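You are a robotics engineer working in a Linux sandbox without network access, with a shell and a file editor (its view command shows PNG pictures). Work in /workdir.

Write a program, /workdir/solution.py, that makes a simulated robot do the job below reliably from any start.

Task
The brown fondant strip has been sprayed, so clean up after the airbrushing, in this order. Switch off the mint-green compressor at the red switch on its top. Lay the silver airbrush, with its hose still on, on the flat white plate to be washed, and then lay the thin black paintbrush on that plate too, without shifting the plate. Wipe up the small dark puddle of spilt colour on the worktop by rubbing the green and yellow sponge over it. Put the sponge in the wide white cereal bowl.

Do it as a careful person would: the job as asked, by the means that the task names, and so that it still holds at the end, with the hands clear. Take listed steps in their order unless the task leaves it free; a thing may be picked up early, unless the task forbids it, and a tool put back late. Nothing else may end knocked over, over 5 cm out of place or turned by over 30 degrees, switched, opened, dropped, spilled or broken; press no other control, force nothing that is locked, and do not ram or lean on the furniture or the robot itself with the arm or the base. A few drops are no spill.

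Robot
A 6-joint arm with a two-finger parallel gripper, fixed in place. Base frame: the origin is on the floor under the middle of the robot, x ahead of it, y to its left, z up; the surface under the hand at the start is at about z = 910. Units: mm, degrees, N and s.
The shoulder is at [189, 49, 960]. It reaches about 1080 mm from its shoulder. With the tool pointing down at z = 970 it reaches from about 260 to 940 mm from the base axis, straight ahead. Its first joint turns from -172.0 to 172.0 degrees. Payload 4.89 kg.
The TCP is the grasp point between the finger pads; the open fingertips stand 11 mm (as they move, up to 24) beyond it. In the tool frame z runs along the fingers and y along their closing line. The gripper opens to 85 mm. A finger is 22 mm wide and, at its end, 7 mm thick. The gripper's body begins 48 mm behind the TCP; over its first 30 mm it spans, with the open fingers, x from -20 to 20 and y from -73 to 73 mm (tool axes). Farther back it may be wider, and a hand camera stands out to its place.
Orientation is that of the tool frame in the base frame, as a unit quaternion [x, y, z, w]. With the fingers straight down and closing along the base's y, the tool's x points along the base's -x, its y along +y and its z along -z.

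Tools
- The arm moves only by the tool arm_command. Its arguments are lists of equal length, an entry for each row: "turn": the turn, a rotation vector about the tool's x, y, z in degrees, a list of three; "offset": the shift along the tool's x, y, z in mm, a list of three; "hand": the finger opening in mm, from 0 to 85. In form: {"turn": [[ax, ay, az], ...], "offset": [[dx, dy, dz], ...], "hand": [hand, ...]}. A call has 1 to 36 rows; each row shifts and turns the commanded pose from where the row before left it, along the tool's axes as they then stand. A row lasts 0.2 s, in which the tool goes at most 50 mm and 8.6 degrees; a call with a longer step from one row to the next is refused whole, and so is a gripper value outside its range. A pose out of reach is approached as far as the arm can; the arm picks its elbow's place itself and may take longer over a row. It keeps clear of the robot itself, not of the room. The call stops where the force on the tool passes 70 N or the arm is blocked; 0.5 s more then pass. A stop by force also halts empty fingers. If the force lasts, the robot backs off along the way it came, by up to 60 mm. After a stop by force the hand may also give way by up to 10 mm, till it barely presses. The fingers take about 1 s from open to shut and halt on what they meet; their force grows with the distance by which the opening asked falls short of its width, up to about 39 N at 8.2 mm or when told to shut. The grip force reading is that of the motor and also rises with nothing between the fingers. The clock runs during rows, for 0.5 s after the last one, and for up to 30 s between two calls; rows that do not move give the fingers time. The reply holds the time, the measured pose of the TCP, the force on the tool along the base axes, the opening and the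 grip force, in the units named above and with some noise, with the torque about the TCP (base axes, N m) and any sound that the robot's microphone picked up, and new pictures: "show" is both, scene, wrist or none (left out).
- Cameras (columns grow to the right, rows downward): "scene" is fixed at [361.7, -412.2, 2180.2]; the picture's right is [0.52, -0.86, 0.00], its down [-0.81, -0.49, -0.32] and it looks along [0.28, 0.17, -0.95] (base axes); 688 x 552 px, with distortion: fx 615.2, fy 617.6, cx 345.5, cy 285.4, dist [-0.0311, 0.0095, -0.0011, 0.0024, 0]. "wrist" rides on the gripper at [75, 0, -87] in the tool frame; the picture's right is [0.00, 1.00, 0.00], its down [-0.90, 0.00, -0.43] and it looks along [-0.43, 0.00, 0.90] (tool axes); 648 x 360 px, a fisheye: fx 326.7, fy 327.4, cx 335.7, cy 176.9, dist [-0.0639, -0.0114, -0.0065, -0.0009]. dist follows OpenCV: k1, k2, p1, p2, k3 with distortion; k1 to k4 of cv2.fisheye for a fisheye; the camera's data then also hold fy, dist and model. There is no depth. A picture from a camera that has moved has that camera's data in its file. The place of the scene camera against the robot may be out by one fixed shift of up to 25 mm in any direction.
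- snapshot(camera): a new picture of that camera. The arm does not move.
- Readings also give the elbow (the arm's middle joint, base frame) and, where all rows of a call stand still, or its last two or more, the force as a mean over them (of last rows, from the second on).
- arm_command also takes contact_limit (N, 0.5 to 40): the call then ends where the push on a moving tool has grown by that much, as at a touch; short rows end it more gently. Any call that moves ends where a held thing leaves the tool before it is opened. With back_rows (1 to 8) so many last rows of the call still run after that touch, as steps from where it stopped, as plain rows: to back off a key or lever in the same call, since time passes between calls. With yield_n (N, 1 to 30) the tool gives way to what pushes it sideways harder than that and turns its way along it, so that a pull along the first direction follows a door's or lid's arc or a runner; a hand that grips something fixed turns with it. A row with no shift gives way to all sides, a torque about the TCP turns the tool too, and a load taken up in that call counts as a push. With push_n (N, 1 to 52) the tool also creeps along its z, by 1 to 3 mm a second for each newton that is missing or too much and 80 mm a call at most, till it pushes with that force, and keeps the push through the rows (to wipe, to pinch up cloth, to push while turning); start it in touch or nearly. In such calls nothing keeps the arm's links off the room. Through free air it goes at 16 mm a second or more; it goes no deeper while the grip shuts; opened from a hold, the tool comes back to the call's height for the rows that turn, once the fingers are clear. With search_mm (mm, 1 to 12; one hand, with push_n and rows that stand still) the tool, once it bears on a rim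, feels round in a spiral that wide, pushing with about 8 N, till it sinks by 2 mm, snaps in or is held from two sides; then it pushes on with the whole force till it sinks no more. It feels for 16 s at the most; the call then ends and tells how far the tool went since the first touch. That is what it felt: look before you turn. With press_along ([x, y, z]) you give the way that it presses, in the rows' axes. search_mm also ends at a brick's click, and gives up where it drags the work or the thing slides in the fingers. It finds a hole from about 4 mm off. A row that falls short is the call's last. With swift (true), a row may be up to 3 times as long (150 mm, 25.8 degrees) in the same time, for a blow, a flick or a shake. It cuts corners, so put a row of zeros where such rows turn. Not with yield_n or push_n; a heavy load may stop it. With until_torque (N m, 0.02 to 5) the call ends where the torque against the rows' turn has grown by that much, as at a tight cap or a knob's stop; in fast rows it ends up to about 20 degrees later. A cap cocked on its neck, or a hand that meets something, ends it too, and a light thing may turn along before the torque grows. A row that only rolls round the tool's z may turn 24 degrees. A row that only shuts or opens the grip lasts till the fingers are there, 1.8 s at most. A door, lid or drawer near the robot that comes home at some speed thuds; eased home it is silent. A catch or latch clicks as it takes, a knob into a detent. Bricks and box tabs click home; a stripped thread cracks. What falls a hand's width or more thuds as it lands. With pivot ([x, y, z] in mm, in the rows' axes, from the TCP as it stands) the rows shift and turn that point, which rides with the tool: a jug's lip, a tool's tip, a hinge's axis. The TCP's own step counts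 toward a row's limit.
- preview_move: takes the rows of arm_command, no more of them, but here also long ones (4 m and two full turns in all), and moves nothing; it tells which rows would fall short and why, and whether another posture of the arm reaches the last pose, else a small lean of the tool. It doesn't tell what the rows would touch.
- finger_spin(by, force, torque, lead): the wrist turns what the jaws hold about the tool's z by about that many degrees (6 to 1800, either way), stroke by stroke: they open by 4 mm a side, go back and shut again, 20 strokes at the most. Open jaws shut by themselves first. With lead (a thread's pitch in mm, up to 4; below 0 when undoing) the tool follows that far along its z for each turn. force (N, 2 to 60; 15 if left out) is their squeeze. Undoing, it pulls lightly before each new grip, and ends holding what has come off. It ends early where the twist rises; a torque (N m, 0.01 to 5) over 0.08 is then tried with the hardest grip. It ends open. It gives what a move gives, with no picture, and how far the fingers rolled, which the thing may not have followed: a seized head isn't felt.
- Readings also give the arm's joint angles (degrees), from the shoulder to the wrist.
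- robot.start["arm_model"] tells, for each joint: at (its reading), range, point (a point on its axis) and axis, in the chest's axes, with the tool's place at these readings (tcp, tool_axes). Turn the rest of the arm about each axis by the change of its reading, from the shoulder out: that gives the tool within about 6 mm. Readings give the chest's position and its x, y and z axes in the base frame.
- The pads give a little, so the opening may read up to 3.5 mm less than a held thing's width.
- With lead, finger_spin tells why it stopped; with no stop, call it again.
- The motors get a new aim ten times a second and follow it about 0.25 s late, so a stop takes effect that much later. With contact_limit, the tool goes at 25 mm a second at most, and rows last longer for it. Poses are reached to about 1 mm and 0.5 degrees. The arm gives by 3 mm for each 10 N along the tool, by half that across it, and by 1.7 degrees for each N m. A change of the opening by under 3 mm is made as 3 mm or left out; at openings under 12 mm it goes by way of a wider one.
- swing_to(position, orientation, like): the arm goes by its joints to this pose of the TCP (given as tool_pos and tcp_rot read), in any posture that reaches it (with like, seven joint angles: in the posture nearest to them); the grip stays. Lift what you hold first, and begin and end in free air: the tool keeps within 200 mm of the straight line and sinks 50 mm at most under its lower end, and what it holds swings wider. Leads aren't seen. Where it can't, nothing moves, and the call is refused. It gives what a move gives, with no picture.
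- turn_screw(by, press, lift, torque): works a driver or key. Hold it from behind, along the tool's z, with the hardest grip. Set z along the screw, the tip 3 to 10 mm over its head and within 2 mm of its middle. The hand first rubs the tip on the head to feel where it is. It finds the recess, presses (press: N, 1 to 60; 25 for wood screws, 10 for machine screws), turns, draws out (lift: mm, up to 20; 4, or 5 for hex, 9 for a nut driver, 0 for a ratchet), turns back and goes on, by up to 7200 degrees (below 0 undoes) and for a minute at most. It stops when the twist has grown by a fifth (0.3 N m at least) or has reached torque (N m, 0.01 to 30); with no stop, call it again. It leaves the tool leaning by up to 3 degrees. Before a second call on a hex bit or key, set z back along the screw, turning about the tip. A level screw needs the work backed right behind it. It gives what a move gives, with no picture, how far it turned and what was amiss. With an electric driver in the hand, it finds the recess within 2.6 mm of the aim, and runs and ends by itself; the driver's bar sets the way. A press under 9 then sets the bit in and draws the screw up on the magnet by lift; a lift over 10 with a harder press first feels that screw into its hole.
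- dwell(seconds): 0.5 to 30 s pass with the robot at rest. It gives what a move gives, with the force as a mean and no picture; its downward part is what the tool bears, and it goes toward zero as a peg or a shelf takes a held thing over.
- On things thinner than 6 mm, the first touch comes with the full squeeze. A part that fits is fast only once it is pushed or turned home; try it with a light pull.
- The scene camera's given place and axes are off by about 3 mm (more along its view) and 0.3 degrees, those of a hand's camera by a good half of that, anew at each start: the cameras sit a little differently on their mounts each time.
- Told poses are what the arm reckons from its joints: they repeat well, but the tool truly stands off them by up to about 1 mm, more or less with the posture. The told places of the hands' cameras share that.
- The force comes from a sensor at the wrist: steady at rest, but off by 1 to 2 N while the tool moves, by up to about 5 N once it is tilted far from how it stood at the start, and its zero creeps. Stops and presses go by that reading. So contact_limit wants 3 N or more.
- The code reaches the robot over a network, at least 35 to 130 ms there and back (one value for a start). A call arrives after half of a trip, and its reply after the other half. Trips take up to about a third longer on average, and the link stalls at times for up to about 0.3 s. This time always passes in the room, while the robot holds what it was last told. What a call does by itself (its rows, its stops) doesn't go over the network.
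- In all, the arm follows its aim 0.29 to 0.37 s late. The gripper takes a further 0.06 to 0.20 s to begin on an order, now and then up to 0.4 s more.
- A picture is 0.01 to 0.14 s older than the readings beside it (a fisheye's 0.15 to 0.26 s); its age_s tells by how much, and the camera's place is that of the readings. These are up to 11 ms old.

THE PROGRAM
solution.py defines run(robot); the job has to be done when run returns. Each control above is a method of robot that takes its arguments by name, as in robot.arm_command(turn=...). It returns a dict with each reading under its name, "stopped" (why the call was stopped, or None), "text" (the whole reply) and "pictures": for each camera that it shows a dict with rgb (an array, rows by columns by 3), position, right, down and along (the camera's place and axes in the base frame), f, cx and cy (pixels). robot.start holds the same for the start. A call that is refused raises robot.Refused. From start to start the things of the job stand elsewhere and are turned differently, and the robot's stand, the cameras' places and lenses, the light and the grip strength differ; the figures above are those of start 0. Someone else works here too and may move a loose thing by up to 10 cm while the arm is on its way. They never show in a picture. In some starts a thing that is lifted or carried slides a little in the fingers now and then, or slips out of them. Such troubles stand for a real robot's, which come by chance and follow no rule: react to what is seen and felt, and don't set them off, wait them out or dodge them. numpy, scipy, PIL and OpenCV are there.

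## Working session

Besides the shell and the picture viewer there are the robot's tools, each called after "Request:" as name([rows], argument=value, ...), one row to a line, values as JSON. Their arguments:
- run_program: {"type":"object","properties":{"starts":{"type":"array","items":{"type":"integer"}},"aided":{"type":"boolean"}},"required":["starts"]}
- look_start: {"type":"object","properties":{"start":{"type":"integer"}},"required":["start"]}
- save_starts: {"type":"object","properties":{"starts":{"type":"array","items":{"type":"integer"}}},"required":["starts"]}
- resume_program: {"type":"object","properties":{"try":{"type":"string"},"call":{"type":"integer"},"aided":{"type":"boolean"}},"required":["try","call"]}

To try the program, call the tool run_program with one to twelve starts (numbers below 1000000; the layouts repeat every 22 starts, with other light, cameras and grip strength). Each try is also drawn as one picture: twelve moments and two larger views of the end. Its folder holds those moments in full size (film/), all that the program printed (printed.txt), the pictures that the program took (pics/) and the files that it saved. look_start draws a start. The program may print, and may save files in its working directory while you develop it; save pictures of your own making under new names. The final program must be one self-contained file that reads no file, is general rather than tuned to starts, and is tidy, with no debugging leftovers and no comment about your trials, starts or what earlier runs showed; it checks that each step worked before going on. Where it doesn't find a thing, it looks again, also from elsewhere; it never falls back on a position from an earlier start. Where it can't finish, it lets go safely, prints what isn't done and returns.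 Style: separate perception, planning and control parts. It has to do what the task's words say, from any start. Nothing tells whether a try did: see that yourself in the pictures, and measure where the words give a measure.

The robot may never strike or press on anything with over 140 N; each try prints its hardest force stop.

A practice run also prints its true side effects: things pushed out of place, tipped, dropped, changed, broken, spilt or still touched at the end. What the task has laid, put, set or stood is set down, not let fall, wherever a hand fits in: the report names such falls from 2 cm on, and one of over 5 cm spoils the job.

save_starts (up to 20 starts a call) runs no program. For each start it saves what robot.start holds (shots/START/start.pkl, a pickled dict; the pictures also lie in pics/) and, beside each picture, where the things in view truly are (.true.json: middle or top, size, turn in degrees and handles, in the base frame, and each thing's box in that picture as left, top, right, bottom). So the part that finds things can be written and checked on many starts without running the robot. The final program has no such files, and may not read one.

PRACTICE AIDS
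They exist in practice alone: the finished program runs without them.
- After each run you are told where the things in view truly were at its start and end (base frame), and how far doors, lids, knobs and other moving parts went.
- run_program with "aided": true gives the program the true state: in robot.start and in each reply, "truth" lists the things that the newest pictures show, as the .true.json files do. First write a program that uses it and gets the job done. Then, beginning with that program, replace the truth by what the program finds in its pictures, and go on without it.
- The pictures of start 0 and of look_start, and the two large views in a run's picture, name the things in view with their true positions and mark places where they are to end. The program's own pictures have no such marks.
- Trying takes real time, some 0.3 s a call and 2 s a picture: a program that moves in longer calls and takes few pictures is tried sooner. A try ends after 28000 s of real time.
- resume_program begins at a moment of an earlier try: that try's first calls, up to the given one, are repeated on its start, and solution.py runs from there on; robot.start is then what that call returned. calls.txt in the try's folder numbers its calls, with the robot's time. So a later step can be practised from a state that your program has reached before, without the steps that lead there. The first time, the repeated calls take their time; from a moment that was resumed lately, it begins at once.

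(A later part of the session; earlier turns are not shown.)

```bash
cd /workdir; cat src/0_head.py src/1_perc.py
```

```text
"""Clean up after airbrushing.

Switches the compressor off, lays the airbrush and the paintbrush on the plate,
wipes the puddle with the sponge and puts the sponge in the bowl.

Parts: geometry, perception (pictures -> places), planning (places -> hand poses),
control (hand poses -> robot calls) and the job that ties them together.
Units are mm, degrees, N and s; places are in the base frame.
"""
from contextlib import contextmanager, suppress
from dataclasses import dataclass, replace

import cv2
import numpy as np
from scipy.spatial.transform import Rotation
from scipy.stats import siegelslopes

# The things of the job. Places on a thing are (along, across) in its own axes.
WORKTOP = 910.0
WORK_RANGE = 1260.0
ROCKER_TOP = WORKTOP + 88
ROCKER_TO_DIAL = np.array([5.0, -67.0])
ROCKER_TO_LAMP, LAMP_HEIGHT = np.array([-43.0, -58.6]), WORKTOP + 57
PLATE_WELL, PLATE_RADIUS, PLATE_FLOOR, PLATE_RIM = 65.0, 101.5, WORKTOP + 9, WORKTOP + 20
BOWL_RADIUS, BOWL_RIM, BOWL_SEAT = 75.5, WORKTOP + 68, WORKTOP + 24
AIRBRUSH_ENDS, AIRBRUSH_GRIPS = (-60.0, 86.0), (23, 29, 35, 41, 47, 53)
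PAINTBRUSH_ENDS, PAINTBRUSH_GRIPS, PAINTBRUSH_HANDLE = (-85.0, 85.0), (0, *range(-60, 61, 6)), 155.0
SPONGE_SIZE = (90.0, 60.0, 32.0)
STRIP_TOP = WORKTOP + 4

# The hand and the way it handles them.
FINGER_WIDTH = 22.0
CAMERA_PLACE, CAMERA_TILT = np.array([75.0, 0.0, -87.0]), 25.4
FULL_OPENING, SLIM_OPENING = 85.0, 28.0
FULL_SQUEEZE = 8.2  # the grip is at its strongest when asked to be this much under a thing's width
PINCH_FORCE = 27.0  # a round rod rolls between pads that squeeze it much harder
SPONGE_SQUEEZE, SPONGE_CLEARANCE = 46.0, 12.0
SPONGE_LEVEL = WORKTOP + 33  # of the TCP while the held sponge lies on the worktop
SPONGE_HIGH = SPONGE_LEVEL + BOWL_RIM + 7 - WORKTOP  # and while it is carried, just clear of the bowl's rim
CARRY_HEIGHT = 48.0  # over the worktop: things clear the plate's rim but cannot fall far
MOST_LEAN = 48  # beyond this the hand camera comes too near the worktop
CLEAR_HEIGHT = WORKTOP + 215  # the hand passes over the cakes and bottles from here up
WRIST_LENGTH = 242.0
OPEN_RANGE, HEADROOM = 760.0, WORKTOP + 430  # farther out the wrist stays this low, under the wall cupboards


# ======================================================================================
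# Geometry
# ======================================================================================

def direction(heading):
    """Level unit vector (x, y) for a heading."""
    return np.array([np.cos(np.radians(heading)), np.sin(np.radians(heading))])


def heading_of(vector):
    return float(np.degrees(np.arctan2(vector[1], vector[0])))


def wrap(angle, period=360.0):
    return (angle + period / 2) % period - period / 2


def distance(a, b):
    return float(np.linalg.norm(np.asarray(a)[:2] - np.asarray(b)[:2]))


def fingertip_length(opening):
    """How far the fingertips stand beyond the TCP at this opening."""
    return 24.0 - 13.0 * (np.clip(opening, 0, 85) / 85.0) ** 2.4


@dataclass
class Thing:
    """A thing seen from above. `side` is +1 or -1 for the two ways a flat shape can lie."""
    xy: np.ndarray
    heading: float = 0.0
    score: float = 1.0
    side: int = 1
    outline: np.ndarray = None

    def point(self, along, across=0.0):
        return (self.xy + along * direction(self.heading)
                + self.side * across * direction(self.heading + 90))

    def agrees(self, other, along, across):
        """Whether another sighting has the thing in the same place, within these margins."""
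        offset = other.xy - self.xy
        return (abs(offset @ direction(self.heading)) < along and abs(offset @ direction(self.heading + 90)) < across
                and abs(wrap(other.heading - self.heading, 180)) < 10)


def spots(along, across):
    """A grid of places in a shape's own axes."""
    return np.array([(a, b) for a in np.atleast_1d(along) for b in np.atleast_1d(across)], float)


def under_fingers(tool, along, half_width):
    """The places that the fingers sweep as they shut on a slim tool."""
    across = np.arange(9, SLIM_OPENING / 2 + 9, 2)
    return np.array([tool.point(*spot) for spot in spots(along + np.linspace(-half_width, half_width, 13), np.r_[-across, across])])

# ======================================================================================
# Perception
# ======================================================================================

class Picture:
    """A picture with its camera model. `shift` corrects the told place of the camera."""

    def __init__(self, data, shift=(0, 0, 0)):
        self.rgb = np.ascontiguousarray(data["rgb"])
        self.position = np.array(data["position"], float) + shift
        self.axes = np.array([data["right"], data["down"], data["along"]], float)
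        self.focal = np.array([data["f"], data.get("fy", data["f"])])
        self.centre = np.array([data["cx"], data["cy"]])
        self.dist = np.array(data.get("dist", np.zeros(5)), float)
        self.fisheye = data.get("model") == "fisheye"
        self.clear = np.full(self.rgb.shape[:2], 255, np.uint8)

    def project(self, points):
        """Pixels of points; those outside the lens's field land far outside the picture."""
        x, y, z = np.moveaxis((points - self.position) @ self.axes.T, -1, 0)
        k, radius = self.dist, np.hypot(x, y) + 1e-9
        angle = np.arctan2(radius, z)
        if self.fisheye:
            scale = angle * np.polyval([k[3], k[2], k[1], k[0], 1], angle ** 2) / radius
            u, v = x * scale, y * scale
        else:
            x, y = x / np.maximum(z, 1), y / np.maximum(z, 1)
            r2 = x * x + y * y
            scale = np.polyval([k[4], k[1], k[0], 1], r2)
            u = x * scale + 2 * k[2] * x * y + k[3] * (r2 + 2 * x * x)
            v = y * scale + 2 * k[3] * x * y + k[2] * (r2 + 2 * y * y)
        pixels = np.stack([u, v], -1) * self.focal + self.centre
        pixels[angle > 1.02] = -1e4
        return pixels.astype(np.float32)

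    def hide(self, corners):
        """Mark what lies behind the convex body with these corners as not seen."""
        blend = np.linspace(0, 1, 7)[:, None, None, None]
        pixels = self.project((corners[:, None] * blend + corners[None] * (1 - blend)).reshape(-1, 3))
        pixels = pixels[pixels[:, 0] > -9e3]
        if len(pixels) > 2:
            cv2.fillConvexPoly(self.clear, cv2.convexHull(pixels.astype(np.int32)), 0)


def sample(image, pixels):
    """Values of a one-channel image at (column, row) positions of any array shape."""
    flat = np.asarray(pixels, np.float32).reshape(-1, 2)
    padded = np.resize(flat, (-(-len(flat) // 1024), 1024, 2))
    values = cv2.remap(image, padded, None, cv2.INTER_LINEAR)
    return values.ravel()[:len(flat)].reshape(np.shape(pixels)[:-1])


def tool_to_base(reading, points):
    return Rotation.from_quat(reading["tcp_rot"]).apply(points) + reading["tool_pos"]


def wrist_picture(reading, shift, holds_sponge):
    """The hand camera's picture with the hand's own parts hidden; `shift` is in the tool's axes."""
    picture = Picture(reading["pictures"]["wrist"], Rotation.from_quat(reading["tcp_rot"]).apply(shift))
    inner, tip = reading["opening"] / 2, fingertip_length(reading["opening"])
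    pad = [(x, y, z) for x in (-12, 13) for y, z in
           ((inner - 1.5, tip), (inner + 10, tip), (inner + 20, tip - 22), (inner - 1.5, tip - 45))]
    links = [(x, y, z) for x in (-20, 20) for y, z in
             ((inner - 3, tip - 42), (inner + 24, tip - 32), (72, -48), (inner / 2, -62), (66, -62))]
    for body in (pad, links):
        for side in (1, -1):
            picture.hide(tool_to_base(reading, np.array(body) * (1, side, 1)))
    if holds_sponge:
        block = [(x, y, z) for x in (-48, 48) for y in (-32, 32) for z in (2, tip + SPONGE_CLEARANCE)]
        picture.hide(tool_to_base(reading, np.array(block)))
    return picture


def scene_picture(reading, links):
    """The fixed camera's picture with the arm's links (start, end, radius) hidden."""
    picture = Picture(reading["pictures"]["scene"])
    ball = np.array([(x, y, z) for x in (-1, 0, 1) for y in (-1, 0, 1) for z in (-1, 0, 1) if x or y or z])
    ball = ball / np.linalg.norm(ball, axis=1, keepdims=True)
    for start, end, radius in links:
        picture.hide(np.r_[start + ball * radius, end + ball * radius])
    return picture


def wrist_camera_shift(reading):
    """How far the hand camera sits off its told place, from where it shows the open pads.

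    The shift is in the tool's axes; it is None if the pads do not stand out.
    """
    picture = Picture(reading["pictures"]["wrist"])
    level = cv2.GaussianBlur(np.log(picture.rgb[..., 0].astype(np.float32) + 10), (0, 0), 0.8)
    inner, tip = reading["opening"] / 2 + 0.5, fingertip_length(reading["opening"]) - 1
    front, back, outer = 10.2, -11.8, inner + 6.5
    edges = [((front, inner + 1, tip), (front, outer - 1, tip), (0.4, 0, 0.4)),
             ((front - 2, inner, tip), (back + 2, inner, tip), (0, -0.5, 0)),
             ((back, inner, tip - 3), (back, inner, tip - 25), (0, -0.5, 0)),
             ((front, outer, tip - 2), (front, outer, tip - 9), (0, 0.5, 0))]
    pairs = np.concatenate([np.linspace(a, b, 8)[:, None] + np.outer((1, -1), out) for a, b, out in edges])
    pairs = np.concatenate([pairs, pairs * (1, -1, 1)])
    grid = np.stack(np.meshgrid(*[np.arange(-7, 8.0)] * 3), -1).reshape(-1, 3)
    shift = np.zeros(3)
    for size in (1.0, 0.15):
        shifts = shift + grid * size
        points = tool_to_base(reading, (pairs[None] - shifts[:, None, None]).reshape(-1, 3))
        values = sample(level, picture.project(points)).reshape(len(shifts), -1, 2)
        contrast = np.tanh((values[..., 0] - values[..., 1]) / 0.6).mean(axis=1)
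        shift = shifts[contrast.argmax()]
    return shift if contrast.max() > 0.3 else None


class TopView:
    """A square of a picture laid out on the level plane at height z: columns x, rows y."""

    def __init__(self, picture, middle, reach, z, step):
        self.step, self.z, self.eye = step, z, picture.position
        self.origin = np.asarray(middle, float)[:2] - reach
        ticks = np.arange(0, 2 * reach, step)
        x, y = np.meshgrid(self.origin[0] + ticks, self.origin[1] + ticks)
        pixels = picture.project(np.dstack([x, y, np.full_like(x, z)]))
        self.seen = cv2.remap(picture.clear, pixels, None, cv2.INTER_LINEAR) == 255
        self.seen &= np.hypot(x, y) < WORK_RANGE
        rgb = cv2.remap(picture.rgb, pixels, None, cv2.INTER_LINEAR).astype(np.float32)
        if self.seen.any():
            rgb[~self.seen] = np.median(rgb[self.seen], axis=0)
        self.red, self.green, self.blue = cv2.split(cv2.GaussianBlur(rgb, (0, 0), 0.7) + 6)
        self.grey = (self.red + self.green + self.blue) / 3
        self.coolness = np.log(self.blue / self.red)

    def at(self, image, places):
        return sample(np.asarray(image, np.float32), (places - self.origin) / self.step)

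    def place(self, pixels):
        return self.origin + np.asarray(pixels, float) * self.step

    def places(self, mask):
        return self.place(np.argwhere(mask)[:, ::-1])

    def within(self, xy, radius):
        rows, columns = np.indices(self.seen.shape)
        return np.linalg.norm(self.place(np.dstack([columns, rows])) - xy, axis=-1) < radius

    def brush(self, width):
        size = max(1, int(width / self.step)) | 1
        return cv2.getStructuringElement(cv2.MORPH_ELLIPSE, (size, size))

    def blur(self, image, sigma):
        return cv2.GaussianBlur(np.asarray(image, np.float32), (0, 0), sigma / self.step)

    def background(self, image, width):
        """Local median over a window this wide."""
        low, span = image.min(), np.ptp(image) + 1e-6
        coded = ((image - low) / span * 255).astype(np.uint8)
        median = cv2.medianBlur(coded, max(3, int(width / self.step) | 1))
        return median.astype(np.float32) * span / 255 + low

    def darkness(self, width=45):
        """0 for what is as bright as its surroundings, 1 for black."""
        return np.clip(1 - self.grey / self.background(self.grey, width), 0, 1)

    def edges(self):
        """How clear an edge is at each place (0 to 1), and that times (cos, sin) of twice its heading."""
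        squares = 0
        for image in (np.log(self.grey), 1.5 * self.coolness):
            by_y, by_x = np.gradient(self.blur(image, 0.9), self.step)
            squares = squares + np.array([by_x ** 2 + by_y ** 2, by_y ** 2 - by_x ** 2, -2 * by_x * by_y])
        squares = np.array([self.blur(square, 1.2) for square in squares])
        strength, *grain = (self.blur(square / (squares[0] + 0.04 ** 2), 1.0) for square in squares)
        return strength, grain

    def is_red(self):
        return (self.red > 1.9 * self.green) & (self.red > 1.7 * self.blue) & (self.green < 1.3 * self.blue)

    def is_mint(self):
        return (self.green > 1.14 * self.red) & (self.blue > 1.05 * self.red) & (self.blue < 1.12 * self.green)

    def is_worktop(self):
        """The speckled tan surface, also where the lamp's glare pales it."""
        speckle = self.blur(np.minimum(np.abs(self.grey / self.blur(self.grey, 8) - 1), 0.04), 8)
        tan = (self.red > 0.98 * self.green) & (self.red > self.blue) & (self.red < 1.45 * self.green)
        return tan & ((self.coolness < -0.25) | (speckle > 0.014)) & self.seen

    def blobs(self, mask, least_area, most_area):
        """Outlines (as places) and areas of the connected parts of a mask."""
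        contours, _ = cv2.findContours((mask & self.seen).astype(np.uint8), cv2.RETR_EXTERNAL,
                                       cv2.CHAIN_APPROX_NONE)
        for contour in contours:
            area = (cv2.contourArea(contour) + len(contour) / 2) * self.step ** 2
            if least_area <= area <= most_area:
                yield self.place(contour[:, 0]), area


def ring(radius, count=72):
    return radius * direction(np.arange(count) * 360 / count).T


def rectangle(outline):
    """Middle, length, width and long heading of the smallest rectangle round an outline."""
    middle, (a, b), angle = cv2.minAreaRect(outline.astype(np.float32))
    return np.array(middle), max(a, b), min(a, b), angle if a >= b else angle + 90


def centroid(outline):
    moments = cv2.moments(outline.astype(np.float32))
    return np.array([moments["m10"], moments["m01"]]) / moments["m00"]


def best_first(things):
    return sorted(things, key=lambda thing: -thing.score)


def find_switch(picture, middle, reach):
    """The red rocker beside the black dial in a mint frame; it heads from OFF to ON."""
    view = TopView(picture, middle, reach, ROCKER_TOP, 0.6 if reach < 150 else 1.5)
    mint, dark, found = view.is_mint(), view.darkness(70), []
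    for outline, _ in view.blobs(view.is_red(), 150, 900):
        rocker = centroid(outline)
        headings = np.arange(0, 360, 2.0)
        offset = np.linalg.norm(ROCKER_TO_DIAL) * direction(headings + heading_of(ROCKER_TO_DIAL)).T
< truncated lines 320-357 >
... < 30:
                break
            excess, weights = radii[peak] - radius, rim.astype(float)
            for _ in range(6):
                move = np.linalg.lstsq(spokes * weights[:, None], (excess - growth) * weights, rcond=None)[0]
                growth = np.clip(np.median((excess - spokes @ move)[rim]), -3, 3)
                misfit = excess - spokes @ move - growth
                weights = rim / np.hypot(1, misfit / 1.5)
            middle = middle + move
        else:
            sharp = rim & (np.abs(misfit) < 2.2)
            inside = view.at(view.coolness, middle + 0.87 * radius * spokes[sharp])
            if sharp.sum() > max(28, 0.55 * shown.sum()) and np.median(inside) > -0.16:
                found.append(Thing(middle, score=sharp.sum() / len(spokes)))
    return best_first(found)


def away_from_red(view, discs, radius):
    """Leave out the round tops of things with red stripes or seams."""
    red = view.is_red()
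    return [disc for disc in discs
            if view.at(red, disc.xy + np.concatenate([ring(radius * part, 180) for part in (0.5, 0.8, 1.08)])).mean() < 0.015]


def find_plate(picture, middle, reach):
    view = TopView(picture, middle, reach + PLATE_RADIUS, PLATE_RIM, 1.5 if reach < 300 else 2.5)
    return away_from_red(view, find_discs(view, PLATE_RADIUS), PLATE_RADIUS)


def find_bowl(picture, middle, reach):
    view = TopView(picture, middle, reach + BOWL_RADIUS, BOWL_RIM, 1.5 if reach < 300 else 2.5)
    return away_from_red(view, find_discs(view, BOWL_RADIUS), BOWL_RADIUS)


def find_sponge(picture, middle, reach, rests_on=WORKTOP):
    """A green block of the sponge's size; failing that, a green and yellow one."""
    length, width, height = SPONGE_SIZE
    view = TopView(picture, middle, reach + 60, rests_on + height - 3, 1.0 if reach < 300 else 2.0)
    green = (view.green > 1.4 * view.red) & (view.green > 1.04 * view.blue)
    yellow = (view.green > 0.76 * view.red) & (view.green < 1.4 * view.red) & (view.green > 1.85 * view.blue)
    found = []
    for mask, weight in ((green, 1.0), (green | yellow, 0.5)):
        mask = cv2.morphologyEx(mask.astype(np.uint8), cv2.MORPH_CLOSE, view.brush(5))
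        mask = cv2.morphologyEx(mask, cv2.MORPH_OPEN, view.brush(9)) > 0
        for outline, area in view.blobs(mask, 0.7 * length * width, 1.6 * length * width):
            centre, long, short, heading = rectangle(outline)
            misfit = abs(long - length) + abs(short - width)
            if misfit < 28 and area > 0.85 * long * short:
                found.append(Thing(centre, heading, weight * (1 - misfit / 60), outline=outline))
    return best_first(found)


def find_puddle(picture, middle, reach, least_area=1200):
    """A dark purplish patch on the open worktop. Shadows are warmer and the hose is blacker."""
    view = TopView(picture, middle, reach + 60, WORKTOP, 1.0 if reach < 300 else 2.0)
    dark = 1 - view.grey / view.background(view.grey, 170)
    cool = view.blur(view.coolness - view.background(view.coolness, 170), 1.5)
    purple = view.blur(np.log(view.red * view.blue / view.green ** 2), 2)
    purple -= view.background(np.clip(purple, -0.3, 0.3), 170)
    black = cv2.dilate((view.darkness(30) > 0.55).astype(np.uint8), view.brush(7)) > 0
    stain = ((dark > 0.17) | (purple > 0.08)) & (dark > -0.1) & (cool > -0.04) & (purple > 0.01) & ~black
    mask = cv2.morphologyEx(stain.astype(np.uint8), cv2.MORPH_OPEN, view.brush(4))
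    mask = cv2.morphologyEx(mask, cv2.MORPH_CLOSE, view.brush(12))
    mask = cv2.morphologyEx(mask, cv2.MORPH_OPEN, view.brush(np.sqrt(least_area) / 2)) > 0
    worktop, found = view.is_worktop(), []
    plain = (np.abs(dark) < 0.25) & (np.abs(purple) < 0.07) & (np.abs(cool) < 0.22) & view.seen
    for outline, area in view.blobs(mask, least_area, 5200):
        centre, long, short, heading = rectangle(outline)
        inside = centre + (outline - centre) * 0.75
        around = centre + np.concatenate([ring(long / 2 + gap) for gap in (8, 18, 28)])
        shown = max(view.at(view.seen, around).sum(), 0.6 * len(around))
        tint = np.clip(np.median(view.at(purple, inside)) / 0.05, 0, 1)
        score = (view.at(plain, around).sum() / shown) ** 2 * tint * min(1.0, area / (1.5 * least_area))
        if (long < 120 and short > 0.35 * long and 0.13 < np.median(view.at(dark, inside)) < 0.62
                and view.at(worktop, around).sum() > 0.3 * shown and score > 0.35):
            found.append(Thing(centre, heading, score, outline=outline))
    return best_first(found)


def fit_shape(rate, seeds, turns, sides, least):
    """Poses of a flat shape that rate best, sought from seed places and then refined.

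    `rate(lay)` scores many poses at once; `lay(spots)` gives the places of spots for each pose.
    """
    def scores(poses, side):
        ahead = direction(poses[:, 2]).T[:, None]
        left = side * direction(poses[:, 2] + 90).T[:, None]
        return rate(lambda local: poses[:, None, :2] + ahead * local[:, :1] + left * local[:, 1:])

    tried = []
    for side in sides if len(seeds) else ():
        table = np.array([scores(np.c_[seeds, np.full(len(seeds), turn)], side) for turn in turns])
        best = np.unravel_index(np.argsort(-table, axis=None)[:400], table.shape)
        tried += [(table[i, j], np.r_[seeds[j], turns[i]], side) for i, j in zip(*best)]
    nudges = np.stack(np.meshgrid(*[(-2, -1, 0, 1, 2)] * 3), -1).reshape(-1, 3)
    found, starts = [], []
    for _, pose, side in sorted(tried, key=lambda entry: -entry[0]):
        if len(starts) < 12 and all(distance(pose, other) > 15 or abs(wrap(pose[2] - other[2])) > 30 for other in starts):
            starts.append(pose)
            for size in (2.0, 2.0, 1.0, 1.0, 0.5, 0.25):
                rated = scores(pose + nudges * size, side)
                pose = pose + nudges[rated.argmax()] * size
            if rated.max() > least:
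                found.append(Thing(pose[:2], wrap(pose[2]), float(rated.max()), side))
    return best_first(found)


def seed_places(view, mask, spacing, most):
    stride = max(1, round(spacing / view.step))
    places = view.origin + np.argwhere((mask & view.seen)[::stride, ::stride])[:, ::-1] * stride * view.step
    return places[::len(places) // most + 1]


def find_airbrush(picture, middle, reach, rests_on=WORKTOP):
    """The airbrush by its barrel, colour cup and air valve with the black hose end.

    Its place is where the valve meets the barrel, it heads from nozzle to tail, and its
    side is that of the cup. Each part counts by the metal's hue and by the run of its edges.
    """
    view = TopView(picture, middle, reach + 90, rests_on + 6, 1.0 if reach < 300 else 2.0)
    dark, backdrop = view.darkness(), view.background(view.coolness, 45)
    on_white = np.clip((backdrop + 0.14) / 0.1, 0, 1)
    cooler = (view.coolness - backdrop) / np.maximum(-0.5 * backdrop, 0.1)
    duller = np.maximum((backdrop - view.coolness) / 0.1, (dark - 0.1) / 0.3)
    not_black = np.clip((0.78 - view.blur(dark, 1.5)) / 0.2, 0, 1) * view.seen
    not_brown = np.clip((view.coolness + 0.55) / 0.15, 0, 1)
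    metal = view.blur(np.clip((1 - on_white) * cooler + on_white * duller, 0, 1) * not_black, 2.0)
    black = view.blur(np.clip(dark / 0.55, 0, 1) * not_brown, 1.5)
    grey = view.blur(not_brown * not_black, 1.5)
    edges, grain = view.edges()
    seen = view.blur(view.seen, 1.5)

    def rate(lay):
        twice_heading = (np.diff(lay(spots((0, 1), 0)), axis=1)[:, 0] @ (1, 1j)) ** 2

        def mean(image, along, across, skew=0.0):
            return view.at(image, lay(spots(along, across) @ ((1, 0), (skew, 1 - abs(skew) / 2)))).mean(axis=1)

        def lengthwise(*where):
            return mean(grain[0], *where) * twice_heading.real + mean(grain[1], *where) * twice_heading.imag

        def bar(along):
            flanked = np.minimum(lengthwise(along, -4), lengthwise(along, 4)) * mean(grey, along, 0)
            return np.array([mean(metal, along, (-2, 2)) - mean(metal, along, (-13, 13)),
                             flanked - np.maximum(lengthwise(along, (-15, 15)), 0) / 2])

        def fittings(skew):
            """Valve, cup and hose end; they look skewed when the airbrush lies rolled."""
            valve, sleeve, cup = ((-13, -19, -25), skew), ((-37, -43), skew), ((19, 27), skew)
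            return [(mean(metal, (-1.5, 1.5), *valve) - mean(metal, (-13, 13), *valve),
                     -lengthwise((-4, 4), *valve) * mean(grey, 0, *valve)),
                    (mean(metal, (-29, -20), *cup) - mean(metal, (-44, 14), *cup),
                     mean(edges, (-29, -24, -19), (15, 21), skew) - mean(edges, (-52, 24), *cup)),
                    (mean(black, 2, *sleeve) - mean(black, (-12, 16), *sleeve),) * 2]

        nozzle = np.where(mean(seen, (-52, -44), 0) > 0.6, bar((-48, -40)), 0.4)
        barrel = [nozzle, bar((14, 24, 34)), bar((45, 56, 67))]
        parts = np.array([barrel + fittings(skew) for skew in (-0.2, 0.0, 0.2)])
        parts = 0.75 * parts.max(axis=2) + 0.25 * parts.min(axis=2)
        return (0.7 * parts.mean(axis=1) + 0.3 * parts.min(axis=1)).max(axis=0)

    near_hose = cv2.dilate((black > 0.6).astype(np.uint8), view.brush(95)) > 0
    seeds = seed_places(view, (view.blur(np.maximum(metal, grey * edges * 0.8), 4) > 0.45) & near_hose, 4, 7000)
    return fit_shape(rate, seeds, np.arange(0, 360, 7.5), (1, -1), 0.3)


def find_paintbrush(picture, middle, reach, rests_on=WORKTOP, plate=None):
    """A straight black line of the handle's length that, unlike the hose, ends at both ends."""
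    view = TopView(picture, middle, reach + 100, rests_on + 4, 1.0 if reach < 300 else 2.0)
    not_brown = view.coolness > np.minimum(view.background(view.coolness, 45) - 0.12, -0.35)
    dark = np.clip(view.darkness() / 0.65, 0, 1) * not_brown * view.seen
    black, ends = view.blur(dark, 1.5), view.blur(dark > 0.55, 1.0)
    _, labels, boxes, _ = cv2.connectedComponentsWithStats((dark > 0.5).astype(np.uint8))
    alone = (np.hypot(boxes[:, 2], boxes[:, 3]) * view.step < 195)[labels]
    worktop = view.is_worktop()
    on_plate = view.within(plate.xy, PLATE_RADIUS + 8) if plate else np.zeros_like(worktop)
    ground = view.blur(worktop | on_plate, 4)
    hue = np.where(on_plate, np.median(view.coolness), view.coolness)
    unseen = view.blur(~view.seen, 2)

    def rate(lay):
        line = np.linspace(-64, 64, 11)
        core = view.at(black, lay(spots(line, 0)))
        flanks = [view.at(black, lay(spots(line, across))) for across in (-11, 11)]
        ridge = core - np.minimum(*flanks) / 2 - (flanks[0] + flanks[1]) / 4
        beyond = [np.maximum(view.at(ends, lay(spots(end, np.arange(-12, 13, 3)))).max(axis=1),
                             view.at(unseen, lay(spots(end, 0)))[:, 0] / 2) for end in (-96, 96)]
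        tips = view.at(black, lay(spots((-82, -77, -72, 72, 77, 82), 0)))
        balance = np.abs(tips[:, :3].mean(axis=1) - tips[:, 3:].mean(axis=1))
        sides = [lay(spots(line[::2], (across, 1.6 * across))) for across in (-16, 16)]
        lies_clear = np.minimum(1, 2 * np.minimum(*[view.at(ground, side).mean(axis=1) for side in sides]))
        hues = [np.median(view.at(hue, side), axis=1) for side in sides]
        lies_clear *= np.clip(1.4 - np.abs(hues[0] - hues[1]) / 0.25, 0.3, 1)
        return lies_clear * (0.6 * ridge.mean(axis=1) + 0.4 * core.min(axis=1) - 0.1 * balance
                             - 0.5 * np.minimum(*beyond) - 0.15 * np.maximum(*beyond)
                             + 0.15 * view.at(alone, lay(spots(0, (-1, 1)))).min(axis=1))

    seeds = seed_places(view, black > 0.5, 3, 7000)
    lines = fit_shape(rate, seeds, np.arange(0, 180, 3.0), (1,), 0.35)
    return best_first(study_paintbrush(picture, line, view.z) for line in lines)


def study_paintbrush(picture, line, z):
    """Rate a line by how straight and thick it is, and centre it, heading to the bristles."""
    image = picture.rgb.mean(axis=2, dtype=np.float32) + 6

    def grey(along, across):
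        places = line.xy + spots(along, across) @ (direction(line.heading), direction(line.heading + 90))
        return sample(image, picture.project(np.c_[places, np.full(len(places), z)])).reshape(np.size(along), -1) + 1

    def fall(end, way):
        return np.log(grey(end + way * np.arange(2, 8), 0).mean() / grey(end - way * np.arange(2, 8), 0).mean())

    def tip(end, way):
        levels = np.log(grey(end + way * np.arange(3, 28), (-4, -1, 0, 1, 4)))
        odd = np.abs(levels[:, 1:4] - levels[:, [0, 4]].mean(axis=1, keepdims=True)).max(axis=1)
        return np.minimum(odd[:12], 0.3).mean() - np.minimum(odd[15:], 0.3).mean()

    half = PAINTBRUSH_HANDLE / 2
    middle = max(np.arange(-24, 24.5), key=lambda shift: fall(shift + half, 1) + fall(shift - half, -1))
    along, across = np.arange(-70, 71, 5.0), np.arange(-12, 12.1, 0.75)
    cuts = grey(middle + along, across)
    dark = np.clip(1.6 - 2 * cuts / cuts[:, np.abs(across) > 9].mean(axis=1, keepdims=True), 0, 1) * (np.abs(across) < 9)
    width = 0.75 * np.median(dark[np.abs(along) < 30].sum(axis=1))
    course = dark @ across / (dark.sum(axis=1) + 1e-6)
    wobble = np.median(np.abs(course - np.polyval(siegelslopes(course, along), along)))
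    likeness = np.clip((width - 5.5) / 1.5, 0, 1) * np.clip((0.7 - wobble) / 0.4, 0, 1)
    way = np.tanh((tip(middle + half, 1) - tip(middle - half, -1)) / 0.05)
    return Thing(line.point(middle + way * (PAINTBRUSH_ENDS[1] - half)), wrap(line.heading + 180 * (way < 0)),
                 float(line.score + likeness) / 2)


def lamp_glow(picture, switch):
    """How many times brighter than the mint case the pilot lamp's place is; None if unseen."""
    face = np.array([np.r_[switch.point(*(ROCKER_TO_LAMP + (0, across))), LAMP_HEIGHT + up]
                     for across in np.arange(-12, 12.5) for up in np.arange(-12, 12.5)])
    pixels = picture.project(face)
    if sample(picture.clear.astype(np.float32), pixels).mean() < 230:
        return None
    green = sample(picture.rgb[..., 1].astype(np.float32), pixels)
    return float(np.percentile(green, 99) / np.median(green))


def sponge_at_fingers(picture, reading):
    """Whether the sponge's green shows between the fingertips."""
    between = tool_to_base(reading, np.array([(x, y, 18) for x in (-8, 0) for y in range(-24, 25, 4)]))
    red, green, blue = (sample(channel.astype(np.float32), picture.project(between))
                        for channel in cv2.split(picture.rgb))
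    return np.mean((green > 1.4 * red) & (green > blue)) > 0.4


def clutter_beside(picture, tool, z, grips):
    """For each grip along a tool, the shares of the fingers' way that the hose and the strip take."""
    view = TopView(picture, tool.xy, 120, z, 1.0)
    strip = view.coolness < -0.78
    hose = (view.darkness() > 0.55) & (view.coolness > -0.35)
    return [[view.at(mask, under_fingers(tool, along, 16)).mean() for mask in (hose, strip)] for along in grips]
```

```bash
cd /workdir; sed -n 215,262p src/1_perc.py
```

```text
    for outline, _ in view.blobs(view.is_red(), 150, 900):
        rocker = centroid(outline)
        headings = np.arange(0, 360, 2.0)
        offset = np.linalg.norm(ROCKER_TO_DIAL) * direction(headings + heading_of(ROCKER_TO_DIAL)).T
        dial = view.at(view.blur(dark * ~view.is_red(), 7), rocker + offset)
        frame = np.array([[-36, across] for across in range(20, -110, -8)]
                         + [[along, 30] for along in range(-30, 30, 8)], float)
        framed = np.array([
            view.at(cv2.dilate(mint.astype(np.uint8), view.brush(14)),
                    np.array([Thing(rocker, heading).point(*spot) for spot in frame])).mean()
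            if value > 0.2 and value >= dial[(i + np.arange(-8, 9)) % len(dial)].max() else 0
            for i, (heading, value) in enumerate(zip(headings, dial))])
        best = int(np.argmax(framed * dial))
        if framed[best] > 0.6:
            found.append(Thing(rocker, wrap(headings[best]), framed[best] * dial[best]))
    return best_first(found)


def find_discs(view, radius):
    """White round things of this radius, scored by the share of the rim that shows."""
    level = view.blur(np.clip(view.coolness, -0.5, 0) + 0.4 * np.log(view.blue), 1.5)
    slope = np.stack(np.gradient(level, view.step)[::-1], -1)
    seen = cv2.erode(view.seen.astype(np.uint8), view.brush(7)).astype(np.float32)
    edges = slope / np.maximum(np.linalg.norm(slope, axis=-1, keepdims=True), 0.03) * seen[..., None]
    half = int(radius / view.step) + 6
    offsets = np.dstack(np.meshgrid(*[np.arange(-half, half + 1) * view.step] * 2))
    length = np.linalg.norm(offsets, axis=-1) + 1e-6
    band = np.exp(-0.5 * ((length - radius) / 2.5) ** 2)
    votes = sum(cv2.filter2D(edges[..., i], -1, -band * offsets[..., i] / length / band.sum(),
                             borderType=cv2.BORDER_CONSTANT) for i in range(2))
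    peaks = (votes == cv2.dilate(votes, np.ones((15, 15)))) & (votes > 0.1)
    spokes, found = ring(1.0, 120), []
    for middle in view.places(peaks)[np.argsort(-votes[peaks])[:8]]:
        growth = 0.0
        for window in (9.0, 6.0, 4.0, 4.0):
            radii = radius + growth + np.arange(-window, window + 0.1, 0.5)
            places = middle + spokes[:, None] * radii[:, None]
            fall = -(view.at(slope[..., 0], places) * spokes[:, :1] + view.at(slope[..., 1], places) * spokes[:, 1:])
            peak = fall.argmax(axis=1)
            shown = view.at(seen, middle + radius * spokes) > 0.9
            rim = shown & (fall.max(axis=1) > 0.014) & (peak > 0) & (peak < len(radii) - 1)
            if rim.sum() < 30:
                break
            excess, weights = radii[peak] - radius, rim.astype(float)
            for _ in range(6):
                move = np.linalg.lstsq(spokes * weights[:, None], (excess - growth) * weights, rcond=None)[0]
                growth = np.clip(np.median((excess - spokes @ move)[rim]), -3, 3)
                misfit = excess - spokes @ move - growth
```

```bash
cd /workdir; cat src/2_plan.py src/3_ctrl.py
```

```text
# ======================================================================================
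# Planning
# ======================================================================================

class Kinematics:
    """The arm's joints, from the model that the robot tells at the start."""

    def __init__(self, start):
        model = start["arm_model"]
        chest, origin = np.array(start["chest axes"], float), np.array(start["chest position"], float)
        self.moving = [i for i, (low, high) in enumerate(model["range"]) if high > low]
        self.zero = np.array(model["at"])[self.moving]
        self.ranges = np.array(model["range"])[self.moving]
        self.points = np.array(model["point"])[self.moving] @ chest + origin
        self.axes = np.array(model["axis"])[self.moving] @ chest
        self.axes /= np.linalg.norm(self.axes, axis=1, keepdims=True)
        self.tcp = np.array(model["tcp"]) @ chest + origin
        self.tool = Rotation.from_matrix((np.array(model["tool_axes"]) @ chest).T).as_matrix()

    def joints(self, reading):
        return np.array(reading["joint angles"], float)[self.moving]

    def forward(self, joints):
        """TCP, tool axes, and a point on and the direction of each joint's axis."""
        turns = Rotation.from_rotvec(self.axes * np.radians(joints - self.zero)[:, None]).as_matrix()
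        turn, shift, points, axes = np.eye(3), np.zeros(3), [], []
        for point, axis, own in zip(self.points, self.axes, turns):
            points.append(turn @ point + shift)
            axes.append(turn @ axis)
            shift = shift + turn @ (point - own @ point)
            turn = turn @ own
        return turn @ self.tcp + shift, turn @ self.tool, np.array(points), np.array(axes)

    def links(self, joints):
        """The arm as capsules (start, end, radius), from the base to the hand."""
        tcp, tool, points, axes = self.forward(joints)
        elbow = points[2] + axes[2] * ((points[1] - points[2]) @ axes[2])
        wrist = points[5] + axes[5] * ((points[4] - points[5]) @ axes[5])
        chain = [points[0], points[1], elbow, points[2], points[3], points[4], wrist, tcp - 60 * tool[:, 2], tcp]
        return list(zip(chain, chain[1:], (85, 80, 80, 65, 70, 70, 75, 70))) + [
            (chain[-2], tcp + tool @ (85, 0, -95), 35)]

    def reaches(self, pose):
        """Whether the arm takes this pose with its elbow up and room to spare in each joint."""
        joints = np.array([heading_of(pose.position) - 10, 30, 70, 100, 90, 0.0])
        joints[5] = wrap(joints[0] - pose.heading)
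        for _ in range(40):
            tcp, tool, points, axes = self.forward(joints)
            error = np.r_[pose.position - tcp, 300 * Rotation.from_matrix(pose.axes @ tool.T).as_rotvec()]
            if np.abs(error).max() < 0.2:
                joints[5] = wrap(joints[5])
                return bool(np.all(joints > self.ranges[:, 0] + 13) and np.all(joints < self.ranges[:, 1] - 20))
            jacobian = np.r_[np.cross(axes, tcp - points).T, 300 * axes.T]
            step = np.degrees(np.linalg.solve(jacobian.T @ jacobian + 25 * np.eye(6), jacobian.T @ error))
            joints += step * min(1.0, 20 / np.abs(step).max())
            joints[2] = max(joints[2], 1.0)
        return False


@dataclass(frozen=True)
class Pose:
    """A TCP pose. The fingers close level, across `heading`, and lean towards it by `lean`.

    The hand camera then looks along the heading.
    """
    position: np.ndarray
    heading: float
    lean: float = 0.0

    @property
    def axes(self):
        return Rotation.from_euler("ZY", (self.heading, 180 - self.lean), degrees=True).as_matrix()

    def moved(self, ahead=0.0, left=0.0, up=0.0):
        shift = ahead * direction(self.heading) + left * direction(self.heading + 90)
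        return replace(self, position=self.position + np.r_[shift, up])

    def at_height(self, z):
        return self.moved(up=z - self.position[2])

    def tipped(self, by):
        """Leant further by this angle, turning about the shut fingers' lowest edge."""
        turned = replace(self, lean=self.lean + by)
        edge = np.array([FINGER_WIDTH / 2, 0, fingertip_length(0)])
        return replace(turned, position=self.position + (self.axes - turned.axes) @ edge)


@dataclass(frozen=True)
class Descent:
    """The way down to a goal from `up` over it.

    The tip of a held rod, `pivot` ahead of the fingers, may sag. So it starts out raised by `tilt`,
    and the hand circles the place where it is to lie: if it lands early, it does not scrape along.
    """
    goal: Pose
    up: float = 1.0
    pivot: float = 0.0
    tilt: float = 0.0

    def at(self, height):
        rise, way = np.clip(height, 0, min(self.up, abs(self.pivot))), np.sign(self.pivot)
        pose = self.goal.moved(self.pivot - way * np.sqrt(self.pivot ** 2 - rise ** 2), up=height)
        return pose.tipped(way * self.tilt * rise / self.up)

    @property
    def top(self):
        return self.at(self.up)


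def fingertip_pose(xy, z, heading, lean, opening, bite=0.0):
    """The pose that has the fingers' lowest edge at height z.

    Over xy lies the middle of the pads' level cut `bite` above that edge.
    """
    sin, cos = np.sin(np.radians(lean)), np.cos(np.radians(lean))
    length = fingertip_length(opening)
    cut = (min(bite * cos / max(sin, 1e-6), FINGER_WIDTH * cos) - bite * sin / cos) / 2
    ahead = length * sin - FINGER_WIDTH / 2 * cos + cut
    return Pose(np.r_[xy - ahead * direction(heading), z + length * cos + FINGER_WIDTH / 2 * sin], heading, lean)


def high_level(xy, lean):
    """The TCP's height for looking and travelling over a place."""
    if np.linalg.norm(xy[:2]) < OPEN_RANGE:
        return CLEAR_HEIGHT
    return min(CLEAR_HEIGHT, HEADROOM - WRIST_LENGTH * np.cos(np.radians(lean)))


def path(start, end, stride):
    """Poses along the straight way, eased at both ends; the wrist never turns past its back."""
    bearings = heading_of(start.position), heading_of(end.position)
    turn = (wrap(end.heading - bearings[1]) - wrap(start.heading - bearings[0]) + wrap(bearings[1] - bearings[0]))
    shift, tilt = end.position - start.position, end.lean - start.lean
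    count = int(np.ceil(max(np.linalg.norm(shift) / stride, np.hypot(turn, tilt) / min(8.0, 3 + stride / 8), 1)))
    steps = np.ones(count) if count < 4 else np.r_[0.3, 0.7, np.ones(count - 2), 0.7, 0.3]
    return [Pose(start.position + shift * part, start.heading + turn * part, start.lean + tilt * part)
            for part in np.cumsum(steps) / steps.sum()]


def rubbing_path(middle, puddle, turns=4):
    """Loops that take the held sponge over all of the puddle's outline."""
    offsets = puddle.outline - middle.position[:2]
    spans = [np.abs(offsets @ direction(middle.heading + quarter)).max() for quarter in (0, 90)]
    along, across = (np.clip(span - size / 2 + 22, 18, 50) for span, size in zip(spans, SPONGE_SIZE))
    angles = np.linspace(0, 2 * np.pi * turns, 9 * turns + 1)[1:]
    growth = np.minimum(1, np.minimum(angles, angles[-1] - angles) / 2)
    return [middle.moved(along * size * np.cos(angle), across * size * np.sin(angle))
            for angle, size in zip(angles, growth)]


def ground_height(places, plate):
    """Height of the plate, or else the worktop, at places."""
    radius = np.linalg.norm(places - plate.xy, axis=-1)
    return np.where(radius > PLATE_RADIUS + 1, WORKTOP, np.interp(radius, (PLATE_WELL, PLATE_RADIUS), (PLATE_FLOOR, PLATE_RIM)))


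def underside(tool, ends, plate, along=0.0):
    """Height of a straight tool's underside, which may lie on the plate or across its rim."""
    middle, stations, slopes = np.mean(ends), np.linspace(*ends, 80), np.linspace(-0.35, 0.35, 71)
    ground = ground_height(np.array([tool.point(station) for station in stations]), plate)
    heights = (ground - slopes[:, None] * (stations - middle)).max(axis=1)
    return float(heights.min() + slopes[heights.argmin()] * (along - middle))


@dataclass(frozen=True)
class Grip:
    """Where to pinch a slim tool: the place along it and the height for the fingertips."""
    along: float
    floor: float
    may_feel: bool  # bare, flat ground is there for the fingertips to touch


def choose_grip(tool, ends, grips, clutter, plate, barred):
    """The grip nearest the first at which the fingers get down beside the tool unhindered.

    `barred` are places where they have come down on something before.
    """
    options = []
    for along, (hose, strip) in zip(grips, clutter):
        ground = ground_height(under_fingers(tool, along, FINGER_WIDTH / 2 + 3), plate)
        level = underside(tool, ends, plate, along)
        floor = max(ground.max(), STRIP_TOP if strip > 0.04 else WORKTOP, level - 10)
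        cost = (abs(along - grips[0]) / 600 + hose + max(0.0, floor - level) / 30 + 0.03 * (np.ptp(ground) > 5)
                + sum(max(0.0, 1 - distance(tool.point(along), place) / 40) for place in barred))
        options.append((cost, Grip(along, float(floor), bool(floor - ground.min() < 0.5))))
    return min(options, key=lambda option: option[0])[1]


class Setback(Exception):
    """Something did not go as planned; the step may be tried again."""


class Planner:
    """Chooses hand poses that the arm can take."""

    def __init__(self, kinematics):
        self.kinematics = kinematics

    def first_in_reach(self, options, purpose):
        """The first option, a tuple of poses, that is wholly in reach."""
        for poses in options:
            if all(self.kinematics.reaches(pose) for pose in poses):
                return poses
        raise Setback(f"no way to {purpose} is in reach")

    def look(self, xy, z, heading=None):
        """A pose at a clear height from which the camera sees a place as steeply as it can."""
        def options():
            headings = [heading_of(xy)] if heading is None else [heading, heading_of(xy)]
            for way in headings:
                for lean, rise in [(lean, 11) for lean in range(0, 41, 4)] + [(40, 5), (40, 0)]:
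                    level, camera = high_level(xy, lean), Pose(np.zeros(3), way, lean).axes @ CAMERA_PLACE
                    back = (level + camera[2] - z) * np.tan(np.radians(CAMERA_TILT + lean - rise))
                    yield (Pose(np.r_[xy - back * direction(way) - camera[:2], level], way, lean),)
        return self.first_in_reach(options(), "look there")[0]

    def above(self, pose, z):
        """The pose raised to z, drawn in towards the robot as far as its reach demands."""
        inwards = np.r_[-direction(heading_of(pose.position)), 0]
        options = ((replace(pose, position=pose.at_height(z).position + back * inwards),) for back in range(0, 301, 20))
        return self.first_in_reach(options, "raise the hand")[0]

    def lookouts(self, bearing):
        """High poses near the robot that uncover the worktop to both cameras by turns."""
        poses = [Pose(np.r_[radius * direction(bearing + swing), WORKTOP + height], bearing + swing, lean)
                 for swing, radius, height, lean in
                 ((15, 430, 340, 0), (-42, 430, 340, 0), (-35, 680, 270, 15), (0, 680, 290, 15), (-12, 380, 340, -12))]
        return [pose for pose in poses if self.kinematics.reaches(pose)]

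    def press(self, switch, along):
        """The pose that has the shut fingers' lower edge on the rocker, `along` from its middle."""
        def options():
            for lean in range(16, MOST_LEAN + 1, 2):
                pose = fingertip_pose(switch.point(along), ROCKER_TOP, switch.heading, lean, 0)
                yield pose, pose.moved(up=20)
        return self.first_in_reach(options(), "press the switch")[0]

    def move_airbrush(self, airbrush, grip, plate, hose_anchor):
        """Poses that take the airbrush and lay it a little off the plate's middle, valve to anchor."""
        def options():
            for turn in (0, -20, 20, -45, 45):
                heading = heading_of(hose_anchor - plate.xy) + airbrush.side * 90 + turn
                goal = Thing(plate.xy, heading, side=airbrush.side).point(grip.along - np.mean(AIRBRUSH_ENDS), -27)
                for back in (0, 180):
                    for lean in range(20, MOST_LEAN + 1, 2):
                        take = fingertip_pose(airbrush.point(grip.along), grip.floor, airbrush.heading + back,
                                              lean, SLIM_OPENING, 4)
                        lay = fingertip_pose(goal, PLATE_FLOOR, heading + back, lean, 10, 4)
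                        yield take, lay, lay.moved(up=CARRY_HEIGHT)
        return self.first_in_reach(options(), "move the airbrush")[:2]

    def nose_up(self, goal, up, nozzle):
        """A descent that starts with the held airbrush's nozzle raised as far as the arm allows."""
        options = (Descent(goal, up, nozzle, tilt) for tilt in (20, 15, 10, 5))
        return next((way for way in options if 0 <= way.top.lean <= MOST_LEAN and self.kinematics.reaches(way.top)),
                    Descent(goal, up, nozzle))

    def carry_airbrush(self, airbrush, grip, take, lay):
        """Poses that lift the airbrush and bring its nozzle over the plate's rim, and its descent."""
        nozzle = (airbrush.point(AIRBRUSH_ENDS[0]) - airbrush.point(grip.along)) @ direction(take.heading)
        lift = CARRY_HEIGHT - (grip.floor - WORKTOP)
        poses = [take.moved(-8, -3 * airbrush.side, 10), take.moved(-30, -6 * airbrush.side, lift)]
        if distance(take.position, lay.position) > 2 * PLATE_RADIUS:
            way = path(take, lay, 10)
            poses.append(self.nose_up(way[len(way) // 3], 62, nozzle).top)
        return poses, self.nose_up(lay, WORKTOP + CARRY_HEIGHT + 3 - PLATE_FLOOR, nozzle)

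    def move_paintbrush(self, brush, grip, spot):
        """Poses that take the paintbrush and lay it level at the spot."""
        def nearest_first(thing):
            return sorted((0, 180), key=lambda back: abs(wrap(thing.heading + back - heading_of(thing.xy) + 10)))

        def options():
            goal = Thing(spot.xy, spot.heading + nearest_first(spot)[0])
            for lean in range(0, 41, 5):
                for back in nearest_first(brush):
                    take = fingertip_pose(brush.point(grip.along), grip.floor, brush.heading + back, lean, SLIM_OPENING, 4)
                    lay = fingertip_pose(goal.point(-grip.along if back else grip.along), PLATE_FLOOR, goal.heading, lean, 8, 4)
                    yield take, take.moved(-30, up=90), lay, lay.moved(10, up=CARRY_HEIGHT)
        take, _, lay, _ = self.first_in_reach(options(), "move the paintbrush")
        return take, lay

    def take_sponge(self, sponge, rests_on):
        """The pose that has the fingers either side of the sponge, clear of its underside."""
        headings = sorted((sponge.heading, sponge.heading + 180),
                          key=lambda heading: abs(wrap(heading - heading_of(sponge.xy) + 15)))
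        options = ((fingertip_pose(sponge.xy, rests_on + SPONGE_CLEARANCE, heading, 0, SPONGE_SQUEEZE, 4),)
                   for heading in headings)
        return self.first_in_reach(options, "take the sponge")[0]

    def look_back(self, down, towards):
        """A pose on the way to a place from which the camera sees, past the held sponge, where it was."""
        bearing = heading_of(towards - down.position[:2])
        headings = sorted((bearing - 90, bearing + 90), key=lambda heading: abs(wrap(heading - down.heading)))
        position = np.r_[down.position[:2] + 150 * direction(bearing), SPONGE_HIGH]
        options = ((Pose(position, heading),) for heading in headings)
        return self.first_in_reach(options, "look at the wiped place")[0]

    def upright_over(self, xy, z, heading):
        """An upright pose over a place, turned as little from `heading` as the arm allows."""
        options = ((Pose(np.r_[xy, z], heading + turn), Pose(np.r_[xy, SPONGE_HIGH], heading + turn))
                   for turn in (0, 30, -30, 60, -60, 90, -90))
        return self.first_in_reach(options, "get over that place")[0]


def paintbrush_spot(plate, airbrush):
    """Where the paintbrush is to lie: alongside the airbrush, just clear of its cup."""
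    frame = Thing(plate.xy, airbrush.heading, side=airbrush.side)
    barrel = (airbrush.xy - plate.xy) @ (frame.point(0, 1) - plate.xy)
    return Thing(frame.point(0, np.clip(barrel + 47, 0, 50)), airbrush.heading)


def lies_on_plate(tool, ends, plate):
    """Whether a slim tool lies well within the plate, its tips at most just over the rim."""
    return (distance(tool.point(np.mean(ends)), plate.xy) < PLATE_WELL
            and all(distance(tool.point(end), plate.xy) < PLATE_RADIUS + 5 for end in ends))


# ======================================================================================
# Control
# ======================================================================================

class Arm:
    """Moves the hand and keeps the robot's newest reading."""

    FAST, CARRY, SLOW, CREEP = 42.0, 22.0, 10.0, 2.0  # mm a row
    MOST_ROWS = 36
    LOOSE = 1.8  # grip force under which nothing is held

    def __init__(self, robot):
        self.robot = robot
        self.reading = robot.start
        self.opening = float(np.clip(self.reading["opening"], 0, FULL_OPENING))
        self.held_width = None
        self.heard_click = False

    @property
    def pose(self):
        axes = Rotation.from_quat(self.reading["tcp_rot"]).as_matrix()
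        heading = heading_of(axes[:, 1]) - 90
        lean = np.degrees(np.arctan2(axes[:2, 2] @ direction(heading), -axes[2, 2]))
        return Pose(np.array(self.reading["tool_pos"], float), heading, float(lean))

    def follow(self, poses, rest=0, show=None, **options):
        """Run through poses, a row each, then rest. Tells whether it got through unstopped."""
        position = np.array(self.reading["tool_pos"], float)
        axes = Rotation.from_quat(self.reading["tcp_rot"]).as_matrix()
        rows = []
        for pose in poses:
            rows.append((Rotation.from_matrix(axes.T @ pose.axes).as_rotvec(degrees=True).tolist(),
                         (axes.T @ (pose.position - position)).tolist()))
            position, axes = pose.position, pose.axes
        rows += [([0.0] * 3, [0.0] * 3)] * rest
        while rows:
            (turns, offsets), rows = zip(*rows[:self.MOST_ROWS]), rows[self.MOST_ROWS:]
            if show and not rows:
                options["show"] = show
            try:
                self.reading = self.robot.arm_command(turn=list(turns), offset=list(offsets),
                                                      hand=[self.opening] * len(turns), **options)
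            except self.robot.Refused as refusal:
                raise Setback(f"a move was refused: {refusal}") from None
            self.heard_click |= "click" in self.reading["text"]
            self.check_hold()
            if self.reading["stopped"]:
                return False
        return True

    def check_hold(self):
        if self.held_width is None:
            return
        if ("left the tool" in (self.reading["stopped"] or "") or self.reading["opening"] < self.held_width - 4
                or self.reading["gripper_force"] < self.LOOSE):
            self.held_width = None
            raise Setback("it slipped out of the fingers")

    def move(self, *goals, stride=FAST, show=None):
        """Go through free air by way of the goals, and settle at the last."""
        corners = (self.pose,) + goals
        poses = [pose for start, end in zip(corners, goals) for pose in path(start, end, stride)]
        if not self.follow(poses, rest=3 if show else 1, show=show):
            raise Setback("the arm was stopped on its way")
        if np.linalg.norm(self.pose.position - goals[-1].position) > 12:
            raise Setback("the arm fell short of its goal")

    def touch_down(self, descent, forces=(4.5, 4.5), trusted=1.8, overshoot=8.0, stride=CREEP):
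        """Sink to where something bears on the hand; gives that height over the goal's.

        The force reading is noisy on the move, so a touch more than `trusted` above the goal
        counts only once it has stood up to each of the forces in turn.
        """
        goal, height, stops = descent.goal, np.inf, 0
        for _ in range(14):
            plumb = path(goal.at_height(self.pose.position[2]), goal.moved(up=-overshoot), stride)
            way = [descent.at(pose.position[2] - goal.position[2]) for pose in plumb]
            untouched = self.follow(way, contact_limit=forces[stops])
            last, height = height, self.pose.position[2] - goal.position[2]
            stops = stops + 1 if last - height < 1.5 else 1
            if untouched or height < trusted or stops == len(forces):
                break
        return height

    def set_fingers(self, opening):
        self.held_width = None
        self.opening = float(opening)
        self.follow([], rest=2)

    def grip(self, opening, least, most):
        """Shut the fingers on a thing that should read between `least` and `most` wide."""
        self.set_fingers(opening)
        for _ in range(4):
            before = self.reading["opening"]
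            self.follow([], rest=1)
            width = self.reading["opening"]
            if before - width < 1.0:
                break
        if not least <= width <= most or self.reading["gripper_force"] < self.LOOSE:
            raise Setback(f"the fingers closed to {width:.1f} mm without a hold")
        self.held_width = width

    def grip_rod(self, least, most):
        """Grip a slim, rigid thing; a strong hand takes it again with less than its full force."""
        self.grip(0, least, most)
        share = PINCH_FORCE / self.reading["gripper_force"]
        opening = self.held_width - 0.2 - FULL_SQUEEZE * share
        if share < 0.88 and opening > 3.5:
            self.grip(opening, least, most)

    def let_go(self):
        """Set down what is held where it is, and free the fingers."""
        if self.held_width is not None:
            pose = self.pose
            floor = fingertip_pose(pose.position[:2], WORKTOP, pose.heading, pose.lean, self.held_width)
            with suppress(Setback):
                self.touch_down(Descent(pose.at_height(floor.position[2])))
        width = self.reading["opening"]
        self.set_fingers(SLIM_OPENING if width < SLIM_OPENING + 5 else FULL_OPENING)
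```

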